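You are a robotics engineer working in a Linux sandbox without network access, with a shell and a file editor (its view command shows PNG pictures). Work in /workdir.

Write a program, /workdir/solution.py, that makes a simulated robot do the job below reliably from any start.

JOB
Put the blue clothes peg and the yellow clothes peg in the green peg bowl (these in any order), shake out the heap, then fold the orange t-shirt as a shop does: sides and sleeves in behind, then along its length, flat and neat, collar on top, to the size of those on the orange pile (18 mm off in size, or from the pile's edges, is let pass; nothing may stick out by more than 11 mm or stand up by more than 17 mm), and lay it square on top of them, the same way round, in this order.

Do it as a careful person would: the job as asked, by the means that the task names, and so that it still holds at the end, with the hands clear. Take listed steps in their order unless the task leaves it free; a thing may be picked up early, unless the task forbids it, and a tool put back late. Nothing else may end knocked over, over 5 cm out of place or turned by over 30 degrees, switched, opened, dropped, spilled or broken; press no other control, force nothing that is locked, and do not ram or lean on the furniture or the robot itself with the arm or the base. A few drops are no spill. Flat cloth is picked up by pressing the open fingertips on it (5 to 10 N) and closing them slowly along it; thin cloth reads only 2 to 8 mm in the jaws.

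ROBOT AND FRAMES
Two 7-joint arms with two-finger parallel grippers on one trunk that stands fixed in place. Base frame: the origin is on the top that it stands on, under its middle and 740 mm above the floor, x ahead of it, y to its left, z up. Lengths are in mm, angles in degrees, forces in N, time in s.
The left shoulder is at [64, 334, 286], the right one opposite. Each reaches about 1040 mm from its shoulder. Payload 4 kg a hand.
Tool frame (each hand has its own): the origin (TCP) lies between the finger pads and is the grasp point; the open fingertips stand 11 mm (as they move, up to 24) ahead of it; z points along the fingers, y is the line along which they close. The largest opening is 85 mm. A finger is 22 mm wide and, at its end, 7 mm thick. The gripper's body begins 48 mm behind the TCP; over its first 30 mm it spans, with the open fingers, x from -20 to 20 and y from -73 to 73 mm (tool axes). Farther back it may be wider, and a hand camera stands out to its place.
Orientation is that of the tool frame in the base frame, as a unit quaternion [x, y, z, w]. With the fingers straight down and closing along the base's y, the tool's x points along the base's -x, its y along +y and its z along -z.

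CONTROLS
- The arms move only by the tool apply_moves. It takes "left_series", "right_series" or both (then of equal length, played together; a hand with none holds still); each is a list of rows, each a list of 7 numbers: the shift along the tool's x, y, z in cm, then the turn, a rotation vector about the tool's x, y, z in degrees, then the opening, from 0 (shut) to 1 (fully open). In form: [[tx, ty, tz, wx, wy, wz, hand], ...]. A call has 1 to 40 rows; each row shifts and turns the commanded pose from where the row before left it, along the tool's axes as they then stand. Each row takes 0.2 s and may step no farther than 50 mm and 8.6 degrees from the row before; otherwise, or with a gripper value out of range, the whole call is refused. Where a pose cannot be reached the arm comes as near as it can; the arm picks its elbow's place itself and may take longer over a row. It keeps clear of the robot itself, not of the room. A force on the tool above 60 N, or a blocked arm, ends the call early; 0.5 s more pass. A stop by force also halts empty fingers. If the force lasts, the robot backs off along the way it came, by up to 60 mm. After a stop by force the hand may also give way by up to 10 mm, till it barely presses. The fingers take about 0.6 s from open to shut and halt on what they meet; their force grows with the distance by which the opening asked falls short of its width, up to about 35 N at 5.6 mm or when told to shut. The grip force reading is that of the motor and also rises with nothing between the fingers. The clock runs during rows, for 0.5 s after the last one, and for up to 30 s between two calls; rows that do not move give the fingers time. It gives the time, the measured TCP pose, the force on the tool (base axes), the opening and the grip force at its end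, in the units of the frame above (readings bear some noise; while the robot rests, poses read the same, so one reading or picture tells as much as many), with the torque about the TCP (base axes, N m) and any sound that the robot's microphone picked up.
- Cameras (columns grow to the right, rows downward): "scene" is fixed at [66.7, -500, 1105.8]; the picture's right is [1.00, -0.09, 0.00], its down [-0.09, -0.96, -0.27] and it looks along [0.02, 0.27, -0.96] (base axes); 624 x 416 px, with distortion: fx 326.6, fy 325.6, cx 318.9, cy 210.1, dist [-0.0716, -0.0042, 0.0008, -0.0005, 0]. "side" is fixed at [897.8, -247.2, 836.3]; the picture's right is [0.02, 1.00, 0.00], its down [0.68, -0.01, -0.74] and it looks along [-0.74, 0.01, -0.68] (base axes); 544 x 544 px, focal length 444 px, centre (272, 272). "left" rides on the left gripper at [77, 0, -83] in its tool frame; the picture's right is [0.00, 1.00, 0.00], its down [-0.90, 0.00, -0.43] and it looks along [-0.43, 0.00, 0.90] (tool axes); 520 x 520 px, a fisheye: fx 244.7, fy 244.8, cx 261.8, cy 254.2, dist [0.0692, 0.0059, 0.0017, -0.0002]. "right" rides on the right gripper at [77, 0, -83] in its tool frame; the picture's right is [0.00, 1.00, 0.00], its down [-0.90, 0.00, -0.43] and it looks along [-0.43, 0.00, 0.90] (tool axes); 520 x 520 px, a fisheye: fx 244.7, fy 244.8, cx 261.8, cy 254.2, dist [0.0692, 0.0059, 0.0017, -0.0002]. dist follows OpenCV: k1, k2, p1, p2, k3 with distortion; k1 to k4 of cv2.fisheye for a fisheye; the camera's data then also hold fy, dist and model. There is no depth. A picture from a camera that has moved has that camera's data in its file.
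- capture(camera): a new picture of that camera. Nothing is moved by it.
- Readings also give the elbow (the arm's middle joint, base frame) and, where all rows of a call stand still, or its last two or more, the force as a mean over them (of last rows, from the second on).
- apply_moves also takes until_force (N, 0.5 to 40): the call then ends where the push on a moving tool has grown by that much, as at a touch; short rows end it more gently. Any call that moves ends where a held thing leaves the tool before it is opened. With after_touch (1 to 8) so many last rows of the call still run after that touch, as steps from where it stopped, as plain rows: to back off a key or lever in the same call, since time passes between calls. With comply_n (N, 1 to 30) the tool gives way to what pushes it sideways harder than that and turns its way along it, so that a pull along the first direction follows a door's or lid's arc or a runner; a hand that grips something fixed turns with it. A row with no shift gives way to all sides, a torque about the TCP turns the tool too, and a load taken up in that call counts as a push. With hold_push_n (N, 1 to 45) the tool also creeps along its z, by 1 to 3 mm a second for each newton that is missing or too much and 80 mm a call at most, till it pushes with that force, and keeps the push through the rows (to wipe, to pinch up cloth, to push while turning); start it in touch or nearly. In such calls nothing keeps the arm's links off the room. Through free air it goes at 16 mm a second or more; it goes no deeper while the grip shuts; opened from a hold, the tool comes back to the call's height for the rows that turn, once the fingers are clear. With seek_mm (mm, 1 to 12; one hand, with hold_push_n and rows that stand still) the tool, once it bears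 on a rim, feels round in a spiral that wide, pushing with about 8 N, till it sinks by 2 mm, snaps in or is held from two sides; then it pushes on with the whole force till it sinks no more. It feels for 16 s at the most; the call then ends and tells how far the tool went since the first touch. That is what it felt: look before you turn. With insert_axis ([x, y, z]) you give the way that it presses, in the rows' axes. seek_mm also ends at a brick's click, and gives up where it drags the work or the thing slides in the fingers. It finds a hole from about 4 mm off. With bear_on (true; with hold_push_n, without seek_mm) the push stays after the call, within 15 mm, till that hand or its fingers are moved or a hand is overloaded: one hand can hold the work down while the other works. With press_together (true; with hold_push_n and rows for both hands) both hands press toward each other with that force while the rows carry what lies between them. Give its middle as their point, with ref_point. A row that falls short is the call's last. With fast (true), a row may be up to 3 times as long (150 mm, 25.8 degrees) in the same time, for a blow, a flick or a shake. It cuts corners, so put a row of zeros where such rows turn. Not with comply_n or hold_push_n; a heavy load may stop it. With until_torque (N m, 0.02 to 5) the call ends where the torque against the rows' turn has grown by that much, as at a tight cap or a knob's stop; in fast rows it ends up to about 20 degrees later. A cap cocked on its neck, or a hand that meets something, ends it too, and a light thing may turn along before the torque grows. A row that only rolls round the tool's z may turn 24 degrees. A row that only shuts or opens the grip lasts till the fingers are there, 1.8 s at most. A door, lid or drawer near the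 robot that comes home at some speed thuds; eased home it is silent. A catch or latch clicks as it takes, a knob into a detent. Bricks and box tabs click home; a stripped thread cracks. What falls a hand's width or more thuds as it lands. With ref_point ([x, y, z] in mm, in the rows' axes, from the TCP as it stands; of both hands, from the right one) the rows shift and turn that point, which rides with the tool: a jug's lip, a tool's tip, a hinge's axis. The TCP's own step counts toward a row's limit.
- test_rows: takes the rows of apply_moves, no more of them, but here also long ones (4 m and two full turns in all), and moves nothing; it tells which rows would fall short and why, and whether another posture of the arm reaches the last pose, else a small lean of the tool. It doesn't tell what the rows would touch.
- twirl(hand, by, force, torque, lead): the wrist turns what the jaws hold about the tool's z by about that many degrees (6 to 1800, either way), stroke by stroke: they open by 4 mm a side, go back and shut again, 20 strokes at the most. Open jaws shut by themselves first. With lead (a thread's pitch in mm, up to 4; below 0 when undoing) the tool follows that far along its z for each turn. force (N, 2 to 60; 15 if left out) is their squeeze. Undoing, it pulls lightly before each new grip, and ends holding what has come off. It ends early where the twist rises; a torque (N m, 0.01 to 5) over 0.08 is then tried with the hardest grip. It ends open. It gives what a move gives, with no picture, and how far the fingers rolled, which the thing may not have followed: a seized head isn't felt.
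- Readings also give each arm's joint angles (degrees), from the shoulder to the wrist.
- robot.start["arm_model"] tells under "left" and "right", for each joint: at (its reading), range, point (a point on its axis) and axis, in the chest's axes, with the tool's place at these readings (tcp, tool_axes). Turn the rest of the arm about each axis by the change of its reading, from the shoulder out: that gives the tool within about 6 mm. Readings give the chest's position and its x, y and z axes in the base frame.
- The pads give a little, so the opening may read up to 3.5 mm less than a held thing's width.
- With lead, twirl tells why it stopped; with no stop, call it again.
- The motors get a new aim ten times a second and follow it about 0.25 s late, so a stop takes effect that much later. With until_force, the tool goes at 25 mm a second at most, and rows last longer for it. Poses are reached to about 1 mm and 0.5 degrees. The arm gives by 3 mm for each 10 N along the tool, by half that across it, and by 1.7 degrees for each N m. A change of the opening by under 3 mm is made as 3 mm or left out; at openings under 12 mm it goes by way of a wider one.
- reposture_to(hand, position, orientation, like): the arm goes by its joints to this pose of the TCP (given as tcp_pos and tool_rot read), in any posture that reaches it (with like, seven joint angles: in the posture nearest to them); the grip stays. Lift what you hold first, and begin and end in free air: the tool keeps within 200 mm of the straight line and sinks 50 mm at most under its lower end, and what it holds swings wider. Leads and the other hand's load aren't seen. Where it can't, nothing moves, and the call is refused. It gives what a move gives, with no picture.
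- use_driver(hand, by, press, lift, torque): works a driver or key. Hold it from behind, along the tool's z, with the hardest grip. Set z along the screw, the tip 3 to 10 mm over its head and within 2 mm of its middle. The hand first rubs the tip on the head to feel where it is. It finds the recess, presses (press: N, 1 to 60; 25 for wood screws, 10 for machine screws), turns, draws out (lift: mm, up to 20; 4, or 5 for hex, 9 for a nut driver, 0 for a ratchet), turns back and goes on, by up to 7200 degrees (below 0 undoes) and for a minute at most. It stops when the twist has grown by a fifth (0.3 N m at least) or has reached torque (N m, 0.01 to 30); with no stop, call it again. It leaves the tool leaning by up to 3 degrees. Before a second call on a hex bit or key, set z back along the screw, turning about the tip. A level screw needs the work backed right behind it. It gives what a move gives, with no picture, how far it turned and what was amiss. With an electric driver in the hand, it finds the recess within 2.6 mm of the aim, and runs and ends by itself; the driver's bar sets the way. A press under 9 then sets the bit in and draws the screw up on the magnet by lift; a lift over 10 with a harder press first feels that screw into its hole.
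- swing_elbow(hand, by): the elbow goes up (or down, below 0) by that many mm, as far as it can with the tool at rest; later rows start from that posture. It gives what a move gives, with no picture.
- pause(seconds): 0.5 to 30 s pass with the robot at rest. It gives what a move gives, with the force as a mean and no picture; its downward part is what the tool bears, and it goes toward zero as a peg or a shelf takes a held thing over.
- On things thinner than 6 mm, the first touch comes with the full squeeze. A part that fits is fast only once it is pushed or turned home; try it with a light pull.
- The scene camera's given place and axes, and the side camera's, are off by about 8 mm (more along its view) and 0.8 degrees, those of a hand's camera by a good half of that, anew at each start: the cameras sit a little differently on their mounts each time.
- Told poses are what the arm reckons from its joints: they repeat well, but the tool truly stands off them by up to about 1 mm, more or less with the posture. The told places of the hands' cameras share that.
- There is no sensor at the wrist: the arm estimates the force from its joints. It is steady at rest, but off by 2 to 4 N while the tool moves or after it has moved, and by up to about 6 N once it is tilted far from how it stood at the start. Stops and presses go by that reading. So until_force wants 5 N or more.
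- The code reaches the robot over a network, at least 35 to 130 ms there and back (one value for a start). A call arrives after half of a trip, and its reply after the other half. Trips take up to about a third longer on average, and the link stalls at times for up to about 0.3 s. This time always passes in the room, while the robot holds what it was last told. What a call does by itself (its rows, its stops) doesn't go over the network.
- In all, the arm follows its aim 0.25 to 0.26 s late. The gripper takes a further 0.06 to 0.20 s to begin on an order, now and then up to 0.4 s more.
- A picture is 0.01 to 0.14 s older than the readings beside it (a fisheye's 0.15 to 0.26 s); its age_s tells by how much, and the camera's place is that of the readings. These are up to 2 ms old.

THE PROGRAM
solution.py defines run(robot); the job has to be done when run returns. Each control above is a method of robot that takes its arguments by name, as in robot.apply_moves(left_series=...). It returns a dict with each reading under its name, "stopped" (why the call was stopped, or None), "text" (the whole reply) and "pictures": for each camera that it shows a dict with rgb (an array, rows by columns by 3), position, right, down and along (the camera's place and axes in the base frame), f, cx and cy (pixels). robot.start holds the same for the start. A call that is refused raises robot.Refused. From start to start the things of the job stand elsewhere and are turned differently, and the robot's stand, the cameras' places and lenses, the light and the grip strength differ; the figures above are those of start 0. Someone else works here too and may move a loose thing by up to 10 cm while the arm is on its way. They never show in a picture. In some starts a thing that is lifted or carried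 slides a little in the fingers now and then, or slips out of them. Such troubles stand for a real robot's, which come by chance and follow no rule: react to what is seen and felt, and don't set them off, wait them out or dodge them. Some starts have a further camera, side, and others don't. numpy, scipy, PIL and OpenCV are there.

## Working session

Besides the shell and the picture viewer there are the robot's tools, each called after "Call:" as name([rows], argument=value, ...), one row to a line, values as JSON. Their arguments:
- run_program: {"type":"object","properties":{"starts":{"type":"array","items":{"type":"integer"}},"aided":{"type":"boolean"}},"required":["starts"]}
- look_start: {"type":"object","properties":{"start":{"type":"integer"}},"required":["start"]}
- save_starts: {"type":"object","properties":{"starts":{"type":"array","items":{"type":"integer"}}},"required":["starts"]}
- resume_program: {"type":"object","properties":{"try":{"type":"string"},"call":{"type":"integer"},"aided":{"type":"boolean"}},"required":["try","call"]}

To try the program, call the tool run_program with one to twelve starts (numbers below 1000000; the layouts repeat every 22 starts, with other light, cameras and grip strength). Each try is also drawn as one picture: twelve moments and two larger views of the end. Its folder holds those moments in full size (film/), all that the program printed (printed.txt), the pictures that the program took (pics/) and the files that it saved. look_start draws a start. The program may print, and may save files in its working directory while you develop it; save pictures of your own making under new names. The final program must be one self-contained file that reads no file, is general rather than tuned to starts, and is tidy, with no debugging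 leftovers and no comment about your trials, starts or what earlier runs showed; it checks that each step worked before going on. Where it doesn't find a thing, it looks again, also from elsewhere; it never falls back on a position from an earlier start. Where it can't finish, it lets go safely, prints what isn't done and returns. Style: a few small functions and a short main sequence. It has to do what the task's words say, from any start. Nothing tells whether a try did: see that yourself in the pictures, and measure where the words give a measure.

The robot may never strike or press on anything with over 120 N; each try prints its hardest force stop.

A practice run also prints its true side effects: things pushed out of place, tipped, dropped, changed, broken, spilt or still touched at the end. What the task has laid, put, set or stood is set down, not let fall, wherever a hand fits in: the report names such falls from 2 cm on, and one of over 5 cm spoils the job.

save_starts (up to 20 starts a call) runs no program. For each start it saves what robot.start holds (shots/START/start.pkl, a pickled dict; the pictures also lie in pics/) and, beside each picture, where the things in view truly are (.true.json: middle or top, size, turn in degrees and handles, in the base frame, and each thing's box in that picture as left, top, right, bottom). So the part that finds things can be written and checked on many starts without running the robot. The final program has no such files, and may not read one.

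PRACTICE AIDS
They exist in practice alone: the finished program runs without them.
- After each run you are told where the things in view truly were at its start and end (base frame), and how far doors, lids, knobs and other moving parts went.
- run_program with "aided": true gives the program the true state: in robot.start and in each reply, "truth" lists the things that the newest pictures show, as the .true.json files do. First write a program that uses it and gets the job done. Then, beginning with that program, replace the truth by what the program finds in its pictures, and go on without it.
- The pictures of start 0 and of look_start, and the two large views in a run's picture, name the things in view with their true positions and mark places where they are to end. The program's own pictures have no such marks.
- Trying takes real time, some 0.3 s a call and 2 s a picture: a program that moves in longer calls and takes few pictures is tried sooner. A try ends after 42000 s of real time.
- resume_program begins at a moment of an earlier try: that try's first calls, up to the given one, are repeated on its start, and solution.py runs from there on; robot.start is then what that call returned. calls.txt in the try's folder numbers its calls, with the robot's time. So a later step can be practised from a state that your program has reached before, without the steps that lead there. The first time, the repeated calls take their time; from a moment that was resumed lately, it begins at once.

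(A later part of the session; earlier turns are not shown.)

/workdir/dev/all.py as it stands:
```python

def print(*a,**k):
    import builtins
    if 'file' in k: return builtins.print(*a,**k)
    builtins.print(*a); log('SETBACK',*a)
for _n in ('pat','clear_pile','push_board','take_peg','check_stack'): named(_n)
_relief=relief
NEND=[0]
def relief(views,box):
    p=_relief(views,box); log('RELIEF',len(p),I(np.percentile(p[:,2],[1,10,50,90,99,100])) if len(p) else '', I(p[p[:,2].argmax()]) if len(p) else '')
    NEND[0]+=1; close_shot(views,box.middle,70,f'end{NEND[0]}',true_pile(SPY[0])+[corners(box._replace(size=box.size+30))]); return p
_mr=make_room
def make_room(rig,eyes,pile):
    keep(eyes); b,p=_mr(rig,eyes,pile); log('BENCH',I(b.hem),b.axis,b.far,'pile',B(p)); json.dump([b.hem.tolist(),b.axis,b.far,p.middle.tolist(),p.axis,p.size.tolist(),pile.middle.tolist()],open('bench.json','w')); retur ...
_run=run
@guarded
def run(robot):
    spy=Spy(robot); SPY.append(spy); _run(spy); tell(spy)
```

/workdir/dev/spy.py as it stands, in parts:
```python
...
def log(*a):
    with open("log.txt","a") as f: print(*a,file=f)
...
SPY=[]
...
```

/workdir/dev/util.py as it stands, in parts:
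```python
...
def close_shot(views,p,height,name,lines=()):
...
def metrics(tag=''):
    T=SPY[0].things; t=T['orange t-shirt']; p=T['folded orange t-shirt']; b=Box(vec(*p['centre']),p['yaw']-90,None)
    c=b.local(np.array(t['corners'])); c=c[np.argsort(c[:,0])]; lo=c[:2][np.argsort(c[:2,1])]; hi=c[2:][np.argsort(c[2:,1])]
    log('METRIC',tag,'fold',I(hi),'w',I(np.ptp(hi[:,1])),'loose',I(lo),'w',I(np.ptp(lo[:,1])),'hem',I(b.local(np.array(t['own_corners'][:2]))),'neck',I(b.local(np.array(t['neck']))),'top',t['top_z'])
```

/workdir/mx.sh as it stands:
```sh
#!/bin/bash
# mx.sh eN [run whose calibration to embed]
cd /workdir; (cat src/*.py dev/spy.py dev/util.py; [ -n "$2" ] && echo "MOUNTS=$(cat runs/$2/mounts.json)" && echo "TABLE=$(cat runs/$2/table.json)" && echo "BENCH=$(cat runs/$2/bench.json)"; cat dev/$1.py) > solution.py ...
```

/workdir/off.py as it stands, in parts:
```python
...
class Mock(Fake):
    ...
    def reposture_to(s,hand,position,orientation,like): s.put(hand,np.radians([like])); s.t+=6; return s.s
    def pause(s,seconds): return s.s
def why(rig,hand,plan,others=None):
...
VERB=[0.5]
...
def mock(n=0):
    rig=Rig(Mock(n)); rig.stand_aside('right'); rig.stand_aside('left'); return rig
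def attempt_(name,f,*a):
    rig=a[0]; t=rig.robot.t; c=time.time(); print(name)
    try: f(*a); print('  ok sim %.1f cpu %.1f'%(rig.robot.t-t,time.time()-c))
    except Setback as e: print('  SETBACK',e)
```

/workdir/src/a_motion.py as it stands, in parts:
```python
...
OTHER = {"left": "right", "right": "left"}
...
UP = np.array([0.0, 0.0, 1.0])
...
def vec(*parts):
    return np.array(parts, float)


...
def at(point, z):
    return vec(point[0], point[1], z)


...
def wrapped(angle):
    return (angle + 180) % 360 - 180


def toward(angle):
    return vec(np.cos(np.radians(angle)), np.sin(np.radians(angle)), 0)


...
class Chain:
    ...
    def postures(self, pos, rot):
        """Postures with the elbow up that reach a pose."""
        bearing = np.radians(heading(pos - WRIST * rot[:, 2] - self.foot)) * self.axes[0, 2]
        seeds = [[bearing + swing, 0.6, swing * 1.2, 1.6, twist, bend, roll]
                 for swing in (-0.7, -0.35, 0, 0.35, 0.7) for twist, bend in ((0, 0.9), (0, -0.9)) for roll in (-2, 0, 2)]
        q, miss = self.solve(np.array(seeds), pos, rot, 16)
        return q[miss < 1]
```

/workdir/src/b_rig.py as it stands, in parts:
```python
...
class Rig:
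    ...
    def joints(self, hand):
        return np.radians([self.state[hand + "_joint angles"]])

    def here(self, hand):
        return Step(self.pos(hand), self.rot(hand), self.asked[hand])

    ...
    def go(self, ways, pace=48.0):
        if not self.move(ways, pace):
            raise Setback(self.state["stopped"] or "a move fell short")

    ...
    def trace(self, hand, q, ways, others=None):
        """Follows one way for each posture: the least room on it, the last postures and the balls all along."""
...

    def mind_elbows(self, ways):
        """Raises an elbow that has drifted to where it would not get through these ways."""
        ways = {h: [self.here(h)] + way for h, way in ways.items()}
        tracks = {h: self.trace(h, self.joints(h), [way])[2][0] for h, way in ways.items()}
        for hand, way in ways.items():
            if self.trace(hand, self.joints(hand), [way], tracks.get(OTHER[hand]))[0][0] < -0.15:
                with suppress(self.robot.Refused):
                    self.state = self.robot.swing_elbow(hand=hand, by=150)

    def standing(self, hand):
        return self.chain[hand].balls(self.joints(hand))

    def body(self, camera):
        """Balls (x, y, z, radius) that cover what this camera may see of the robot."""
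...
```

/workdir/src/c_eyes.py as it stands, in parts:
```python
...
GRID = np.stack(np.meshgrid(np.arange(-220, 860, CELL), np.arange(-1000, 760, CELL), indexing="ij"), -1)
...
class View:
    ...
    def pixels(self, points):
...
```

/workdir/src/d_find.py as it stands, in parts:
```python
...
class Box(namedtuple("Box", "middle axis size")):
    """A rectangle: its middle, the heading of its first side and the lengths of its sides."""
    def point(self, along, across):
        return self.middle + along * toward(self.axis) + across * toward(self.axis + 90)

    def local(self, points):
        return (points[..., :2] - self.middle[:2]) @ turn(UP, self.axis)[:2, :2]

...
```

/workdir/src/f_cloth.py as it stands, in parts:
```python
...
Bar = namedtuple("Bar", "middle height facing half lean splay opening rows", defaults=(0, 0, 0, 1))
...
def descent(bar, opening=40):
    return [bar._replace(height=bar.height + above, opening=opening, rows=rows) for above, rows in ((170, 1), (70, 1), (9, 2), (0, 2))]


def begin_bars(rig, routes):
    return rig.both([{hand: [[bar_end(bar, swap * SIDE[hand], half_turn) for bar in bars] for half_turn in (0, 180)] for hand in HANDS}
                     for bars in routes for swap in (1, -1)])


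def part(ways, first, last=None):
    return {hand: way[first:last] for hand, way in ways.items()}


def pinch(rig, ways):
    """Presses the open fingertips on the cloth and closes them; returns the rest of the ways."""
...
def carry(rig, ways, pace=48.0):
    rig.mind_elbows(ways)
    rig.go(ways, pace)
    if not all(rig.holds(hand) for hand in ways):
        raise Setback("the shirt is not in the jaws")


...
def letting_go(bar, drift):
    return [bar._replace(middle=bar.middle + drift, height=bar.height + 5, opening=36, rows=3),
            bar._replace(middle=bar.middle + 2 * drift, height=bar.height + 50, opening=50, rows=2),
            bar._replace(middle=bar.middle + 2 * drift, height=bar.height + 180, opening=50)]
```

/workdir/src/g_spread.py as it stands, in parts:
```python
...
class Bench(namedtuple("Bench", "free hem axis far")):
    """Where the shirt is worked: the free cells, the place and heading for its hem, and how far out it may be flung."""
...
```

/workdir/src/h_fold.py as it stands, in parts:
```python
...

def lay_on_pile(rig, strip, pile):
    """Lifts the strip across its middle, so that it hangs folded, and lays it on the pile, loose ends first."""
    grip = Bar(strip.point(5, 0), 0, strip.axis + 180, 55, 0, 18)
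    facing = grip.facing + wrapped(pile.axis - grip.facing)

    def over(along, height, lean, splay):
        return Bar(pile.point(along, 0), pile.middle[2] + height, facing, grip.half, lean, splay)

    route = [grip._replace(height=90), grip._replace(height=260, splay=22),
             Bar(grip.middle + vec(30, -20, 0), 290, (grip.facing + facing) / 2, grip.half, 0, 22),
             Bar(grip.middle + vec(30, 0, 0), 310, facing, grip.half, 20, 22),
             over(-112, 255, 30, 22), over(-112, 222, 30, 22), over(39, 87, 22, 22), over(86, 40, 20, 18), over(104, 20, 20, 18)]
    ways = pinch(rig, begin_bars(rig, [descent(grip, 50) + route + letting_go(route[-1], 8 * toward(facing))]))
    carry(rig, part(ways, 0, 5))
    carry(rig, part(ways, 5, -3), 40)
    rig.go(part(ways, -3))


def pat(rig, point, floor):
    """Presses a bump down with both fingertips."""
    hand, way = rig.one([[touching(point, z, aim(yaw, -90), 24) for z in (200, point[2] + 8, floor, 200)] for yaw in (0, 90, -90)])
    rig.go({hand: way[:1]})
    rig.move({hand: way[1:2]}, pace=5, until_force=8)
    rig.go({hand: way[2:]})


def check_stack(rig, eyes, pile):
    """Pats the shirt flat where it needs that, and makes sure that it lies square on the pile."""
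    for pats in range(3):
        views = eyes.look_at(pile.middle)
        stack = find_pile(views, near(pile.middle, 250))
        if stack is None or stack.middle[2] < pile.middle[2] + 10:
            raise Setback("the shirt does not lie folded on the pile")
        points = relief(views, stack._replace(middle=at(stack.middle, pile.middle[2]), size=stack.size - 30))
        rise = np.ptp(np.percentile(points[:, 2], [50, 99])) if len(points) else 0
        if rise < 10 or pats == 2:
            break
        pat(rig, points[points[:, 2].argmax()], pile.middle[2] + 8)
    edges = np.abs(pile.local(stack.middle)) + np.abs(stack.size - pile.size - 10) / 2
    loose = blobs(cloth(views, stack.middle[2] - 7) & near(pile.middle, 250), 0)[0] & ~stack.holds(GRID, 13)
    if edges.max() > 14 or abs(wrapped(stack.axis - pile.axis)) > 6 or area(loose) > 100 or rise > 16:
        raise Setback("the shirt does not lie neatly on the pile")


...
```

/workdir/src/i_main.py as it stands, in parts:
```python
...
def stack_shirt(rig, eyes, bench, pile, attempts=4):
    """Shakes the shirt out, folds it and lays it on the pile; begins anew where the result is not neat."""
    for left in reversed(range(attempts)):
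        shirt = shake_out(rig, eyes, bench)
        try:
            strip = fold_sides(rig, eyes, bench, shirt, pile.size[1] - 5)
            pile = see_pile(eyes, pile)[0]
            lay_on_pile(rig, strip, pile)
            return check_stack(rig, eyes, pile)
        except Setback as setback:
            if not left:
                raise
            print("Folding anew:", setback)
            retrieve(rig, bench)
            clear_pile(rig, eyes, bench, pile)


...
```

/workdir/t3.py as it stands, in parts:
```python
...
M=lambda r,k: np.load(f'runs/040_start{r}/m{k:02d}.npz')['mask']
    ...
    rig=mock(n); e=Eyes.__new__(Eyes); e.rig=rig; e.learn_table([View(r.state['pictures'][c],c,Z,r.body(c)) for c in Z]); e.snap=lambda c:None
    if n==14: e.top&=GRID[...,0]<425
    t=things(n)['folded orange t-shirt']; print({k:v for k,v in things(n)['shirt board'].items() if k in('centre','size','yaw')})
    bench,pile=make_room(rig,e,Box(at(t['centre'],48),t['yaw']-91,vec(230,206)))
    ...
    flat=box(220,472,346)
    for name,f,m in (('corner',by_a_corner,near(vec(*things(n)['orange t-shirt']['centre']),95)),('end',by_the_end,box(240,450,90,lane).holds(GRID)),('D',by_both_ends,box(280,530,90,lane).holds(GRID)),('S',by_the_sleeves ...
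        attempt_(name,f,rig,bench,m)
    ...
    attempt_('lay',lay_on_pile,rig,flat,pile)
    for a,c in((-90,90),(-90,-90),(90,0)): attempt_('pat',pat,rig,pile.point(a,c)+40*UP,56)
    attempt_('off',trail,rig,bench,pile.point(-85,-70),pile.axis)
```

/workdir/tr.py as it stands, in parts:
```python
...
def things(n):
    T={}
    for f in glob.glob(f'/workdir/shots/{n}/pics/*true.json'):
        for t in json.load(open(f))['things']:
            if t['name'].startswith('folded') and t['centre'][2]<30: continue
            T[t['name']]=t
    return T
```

```bash
cd /workdir && python3 - <<'E'
p='src/h_fold.py'; s=open(p).read()
a=s.index('def lay_on_pile'); b=s.index('def pat(')
s=s[:a]+'''def lay_on_pile(rig, strip, pile):
    """Lifts the strip across its middle, so that it hangs folded, and tips it over its loose ends onto the pile."""
    grip = Bar(strip.point(7, 0), 0, strip.axis + 180, 54, 0, 18)
    facing = grip.facing + wrapped(pile.axis + 2 - grip.facing)
    held = grip._replace(splay=26)
    route = [grip._replace(height=90), held._replace(middle=grip.middle + vec(40, -20, 0), height=260),
             held._replace(middle=grip.middle + vec(90, -30, 0), height=290, facing=(grip.facing + facing) / 2),
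             held._replace(middle=grip.middle + vec(70, 0, 0), height=310, facing=facing, lean=20)]
    arc = (-145, 248, 30, 26), (-70, 224, 30, 26), (-5, 160, 30, 26), (42, 95, 25, 22), (84, 44, 20, 10)
    route += [Bar(pile.point(along, 0), pile.middle[2] + height, facing, grip.half, lean, splay) for along, height, lean, splay in arc]
    route.append(Bar(pile.point(102, 0), pile.middle[2] + 20, facing, grip.half + 3, 20, 10))
    ways = pinch(rig, begin_bars(rig, [descent(grip, 50) + route + letting_go(route[-1], 8 * toward(facing))]))
    carry(rig, part(ways, 0, 4))
    carry(rig, part(ways, 4, -3), 44)
    rig.go(part(ways, -3))


def square_up(rig, pile):
    """Nudges the folded shirt in from both sides at its loose end, where it has spread."""
    beside = Bar(pile.point(-58, 0), pile.middle[2] + 12, pile.axis, pile.size[1] / 2 + 40, 0, 10, 45)
    against = beside._replace(half=pile.size[1] / 2 - 5)
    ways = begin_bars(rig, [[beside._replace(height=200), beside, against, against,
                             beside._replace(height=beside.height + 40), beside._replace(height=200)]])
    rig.go(part(ways, 0, 1))
    rig.go(part(ways, 1, 3), 12)
    rig.go(part(ways, 3), 30)


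'''+s[b:]
s=s.replace("if rise < 10 or pats == 2:","if rise < 11 or pats == 2:")
open(p,'w').write(s)
p='src/i_main.py'; s=open(p).read()
s=s.replace("pile.size[1] - 5)","pile.size[1] - 3)").replace("            return check_stack","            square_up(rig, pile)\n            return check_stack")
open(p,'w').write(s)
s=open('t3.py').read().replace("    for a,c in((-90,90)","    attempt_('sq',square_up,rig,pile)\n    for a,c in((-90,90)").replace("; print({k:v for k,v in things(n)['shirt board'].items() if k in('centre','size','yaw')})","").replace("e.top&=GRID[...,0]<425","e.top&=GRID[...,0]<415").replace("('S',by_the_sleeves,np.roll(M(1,4),int(bench.far-470)//2,0))","('S',by_the_sleeves,np.roll(M(1,4),max(0,int(bench.far-490))//2,0))"); open('t3.py','w').write(s)
s=open('off.py').read().replace("    def pause(s,seconds)","    def swing_elbow(s,hand,by): print('(swing)',end=''); return s.s\n    def pause(s,seconds)"); open('off.py','w').write(s)
s=open('dev/all.py').read().replace("'take_peg',","'take_peg','square_up',").replace("    NEND[0]+=1;","    NEND[0]+=1\n    try: metrics(); close_two(views,f'end{NEND[0]}')\n    except Exception: log(traceback.format_exc())\n    return p\n    ")
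s+='''
def close_two(V,name):
    T=SPY[0].things; p=T['folded orange t-shirt']; b=Box(at(p['centre'],0),p['yaw']-90,vec(244,215)); t=T['orange t-shirt']
    a,c=np.meshgrid(np.arange(150,-150,-.8),np.arange(140,-140,-.8),indexing='ij'); P=b.point(a[...,None],c[...,None])+76*UP
    L,R=[cv2.remap(v.rgb,*v.pixels(P),cv2.INTER_CUBIC) for v in V[:2]]; R=R*L[100:250,165:185].mean((0,1))/R[100:250,165:185].mean((0,1))
    im=np.where((c>0)[...,None],L,R); im=np.ascontiguousarray((im+1.2*(im-cv2.GaussianBlur(im,(0,0),8))).clip(0,255).astype(np.uint8)[...,::-1])
    px=lambda a,c:(int((140-c)/.8),int((150-a)/.8))
    cv2.rectangle(im,px(122,107.5),px(-122,-107.5),(0,255,0),1)
    for q in t['corners']: cv2.circle(im,px(*b.local(vec(*q))),3,(255,0,0),-1)
    for q,l in zip(t['own_corners']+[t['neck']],'hHSsN'): u,w=px(*b.local(vec(*q))); cv2.putText(im,l,(u-5,w+5),0,.5,(0,0,0),2)
    cv2.putText(im,f"top {t['top_z']}",(5,370),0,.55,(0,0,0),2); cv2.imwrite(name+'.png',im)
'''
open('dev/all.py','w').write(s)
E
./py t3.py 15 14 16 17; ./mx.sh all
```

```text
== 15 table [191, -46, 0] 47 [805, 1264] bench [534, -88, 0] 80 670 pile [313, 98, 48] 46.0
round ok; see ok; corner ok; end ok; D ok; S ok; H ok; H2 ok; flip ok; t1 ok; t2 ok; look ok;    left room -0.10 at leg 0.00 miss 0 alone -0.10 q[71, 55, 21, 44, 175, -68, -51] p[435, -299, 190] z[30, -12, -94]
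lay ok; sq ok; pat ok; pat ok; pat ok; off ok; 
== 14 table [231, -167, 0] 0 [904, 1212] bench [257, 150, 0] 95 354.0 pile [325, 310, 48] 3.0
round ok; see ok; corner ok; end ok; D ok; S ok; H ok; H2 ok; flip ok; t1 ok;    right room 0.06 at leg 7.12 miss 0 alone 0.06 q[45, 41, -26, 144, 50, 40, -25] p[180, -264, 38] z[4, -50, -87]
t2 ok; look ok;    left room 0.15 at leg 12.00 miss 0 alone 1.51 q[-12, 36, 2, 101, -9, 65, 102] p[412, 373, 115] z[-32, -20, -93]
   right room 0.15 at leg 12.00 miss 0 alone 2.44 q[49, 65, 8, 39, -33, 82, -124] p[422, 254, 114] z[-35, 27, -90]
lay ok; sq ok; pat ok; pat ok; pat ok; off ok; 
== 16 table [142, -170, 0] 0 [726, 1218] bench [339, 150, 0] 90 454.0 pile [325, 310, 48] 0.0
round ok; see ok; corner ok; end ok; D ok; S ok; H ok; (swing)H2 ok; flip ok; t1 ok; t2 ok; look ok;    left room -0.05 at leg 12.00 miss 0 alone 1.53 q[-12, 36, 1, 100, -7, 66, 103] p[415, 368, 115] z[-33, -19, -93]
   right room -0.05 at leg 12.00 miss 0 alone 2.23 q[53, 62, 12, 43, -32, 79, -128] p[418, 251, 115] z[-28, 23, -93]
lay ok; sq ok; pat ok; pat ok; pat ok; off ok; 
== 17 table [174, -163, 0] 0 [790, 1204] bench [345, 150, 0] 90 518.0 pile [378, 310, 48] 5.0
round ok; see ok; corner ok; end ok; D ok; S ok; H ok; (swing)H2 ok; flip ok; t1 ok; t2 ok; look ok; lay ok; sq ok; pat ok; pat ok; pat ok; off ok; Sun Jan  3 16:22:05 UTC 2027Sorry: IndentationError: unexpected indent (solution.py, line 1382)
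```

```bash
cd /workdir && python3 - <<'E'
p='src/b_rig.py'; s=open(p).read()
a=s.index('    def mind_elbows'); b=s.index('    def standing')
s=s[:a]+'''    def mind_elbows(self, ways):
        """Raises an elbow that has drifted, where the arm gets through these ways better for it."""
        ways = {h: [self.here(h)] + way for h, way in ways.items()}
        tracks = {h: self.trace(h, self.joints(h), [way])[2][0] for h, way in ways.items()}
        for hand, way in ways.items():
            q = np.r_[self.joints(hand), self.chain[hand].postures(way[0].pos, way[0].rot)]
            raised = np.argmin(4 * np.abs(q[:, 2]) + np.abs(q - q[0])[:, 4:].max(1))
            now, then = self.trace(hand, q[[0, raised]], [way, way], tracks.get(OTHER[hand]))[0]
            if now < min(0, then - 0.3):
                with suppress(self.robot.Refused):
                    self.state = self.robot.swing_elbow(hand=hand, by=150)

'''+s[b:]
open(p,'w').write(s)
p='src/h_fold.py'; s=open(p).read()
s=s.replace("(84, 44, 20, 10)","(84, 44, 20, 14)").replace("grip.half + 3, 20, 10)","grip.half + 3, 20, 13)"); open(p,'w').write(s)
s=open('dev/all.py').read()
import re
s=re.sub(r"    return p\n     close_shot.*\n","    return p\n",s); open('dev/all.py','w').write(s)
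E
./py t3.py 15 14 16; ./mx.sh all; cat > t19.py <<'E'
from off import *
VERB[0]=.6
for a,c,d in ((20,-288,34),(40,-288,34),(0,-288,34),(30,-282,38)):
  for j in (-4,4):
    rig=mock(15); pile=Box(vec(313,98,48),46,vec(230,206)); b=Bench(None,at(pile.point(a,c),0),46+d,670)
    attempt_(f'{a,c,d,j}',lay_on_pile,rig,Box(b.point(210),b.axis+180+j,vec(490,204)),pile)
E
./py t19.py | cut -c1-130
```

```text
== 15 table [191, -46, 0] 47 [805, 1264] bench [534, -88, 0] 80 670 pile [313, 98, 48] 46.0
round ok; see ok; corner ok; end ok; D ok; S ok; H ok; H2 ok; flip ok; t1 ok; t2 ok; look ok;    left room 0.06 at leg 15.00 miss 0 alone 1.48 q[-8, 19, -5, 127, -32, 43, 69] p[353, 230, 138] z[-6, -40, -92]
   right room 0.06 at leg 15.00 miss 0 alone 2.15 q[44, 60, -8, 42, -3, 90, -92] p[442, 146, 139] z[-26, -3, -97]
lay ok; sq ok; pat ok; pat ok; pat ok; off ok; 
== 14 table [231, -167, 0] 0 [904, 1212] bench [257, 150, 0] 95 354.0 pile [325, 310, 48] 3.0
round ok; see ok; corner ok; end ok; D ok; S ok; H ok; H2 ok; flip ok; t1 ok;    right room 0.06 at leg 7.12 miss 0 alone 0.06 q[45, 41, -26, 144, 50, 40, -25] p[180, -264, 38] z[4, -50, -87]
t2 ok; look ok; lay ok; sq ok; pat ok; pat ok; pat ok; off ok; 
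== 16 table [142, -170, 0] 0 [726, 1218] bench [339, 150, 0] 90 454.0 pile [325, 310, 48] 0.0
round ok; see ok; corner ok; end ok; D ok; S ok; H ok; (swing)H2 ok; flip ok; t1 ok; t2 ok; look ok;    left room 0.18 at leg 12.00 miss 0 alone 1.44 q[-15, 37, 0, 99, -10, 67, 106] p[415, 370, 114] z[-32, -25, -91]
   right room 0.18 at leg 12.00 miss 0 alone 2.18 q[53, 62, 12, 43, -33, 79, -129] p[418, 250, 115] z[-28, 23, -93]
lay ok; sq ok; pat ok; pat ok; pat ok; off ok; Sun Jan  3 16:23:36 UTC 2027
(20, -288, 34, -4)
   left room 0.06 at leg 15.00 miss 0 alone 1.46 q[-10, 19, -7, 127, -32, 43, 68] p[353, 230, 138] z[-6, -40, -92]
   right room 0.06 at leg 15.00 miss 0 alone 2.11 q[47, 59, 2, 42, -11, 90, -88] p[442, 146, 139] z[-26, -3, -97]
  ok sim 22.5 cpu 2.4
(20, -288, 34, 4)
   left room 0.06 at leg 15.00 miss 0 alone 1.48 q[-8, 19, -5, 127, -33, 43, 69] p[353, 230, 138] z[-6, -40, -92]
   right room 0.06 at leg 15.00 miss 0 alone 2.15 q[44, 60, -7, 42, -4, 90, -92] p[442, 146, 139] z[-26, -3, -97]
  ok sim 27.5 cpu 2.3
(40, -288, 34, -4)
   left room 0.26 at leg 16.00 miss 0 alone 0.26 q[-31, 86, -145, 114, -124, -113, -60] p[353, 230, 268] z[-6, -40, -92]
  ok sim 27.3 cpu 2.2
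(40, -288, 34, 4)
   left room 0.06 at leg 15.00 miss 0 alone 1.46 q[-9, 19, -6, 127, -32, 43, 69] p[353, 230, 138] z[-6, -40, -92]
   right room 0.06 at leg 15.00 miss 0 alone 2.15 q[44, 60, -7, 42, -4, 90, -92] p[442, 146, 139] z[-26, -3, -97]
  ok sim 22.9 cpu 2.3
(0, -288, 34, -4)
   left room 0.06 at leg 15.00 miss 0 alone 1.48 q[-8, 19, -4, 127, -33, 43, 69] p[353, 230, 138] z[-6, -40, -92]
   right room 0.06 at leg 15.00 miss 0 alone 2.12 q[47, 59, 1, 42, -11, 90, -89] p[442, 146, 139] z[-26, -3, -97]
  ok sim 22.3 cpu 2.3
(0, -288, 34, 4)
   left room 0.06 at leg 15.00 miss 0 alone 1.50 q[-7, 19, -3, 127, -33, 44, 70] p[353, 230, 138] z[-6, -40, -92]
   right room 0.06 at leg 15.00 miss 0 alone 2.15 q[41, 61, -17, 42, 5, 90, -96] p[442, 146, 139] z[-26, -3, -97]
  ok sim 27.7 cpu 2.3
(30, -282, 38, -4)
   left room 0.06 at leg 15.00 miss 0 alone 1.46 q[-10, 19, -7, 127, -32, 43, 69] p[353, 230, 138] z[-6, -40, -92]
   right room 0.06 at leg 15.00 miss 0 alone 2.11 q[47, 59, 3, 42, -12, 90, -88] p[442, 146, 139] z[-26, -3, -97]
  ok sim 22.7 cpu 2.3
(30, -282, 38, 4)
   left room 0.06 at leg 15.00 miss 0 alone 1.47 q[-9, 19, -5, 127, -32, 43, 69] p[353, 230, 138] z[-6, -40, -92]
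   right room 0.06 at leg 15.00 miss 0 alone 2.15 q[42, 60, -14, 42, 2, 90, -94] p[442, 146, 139] z[-26, -3, -97]
  ok sim 27.7 cpu 2.3
```

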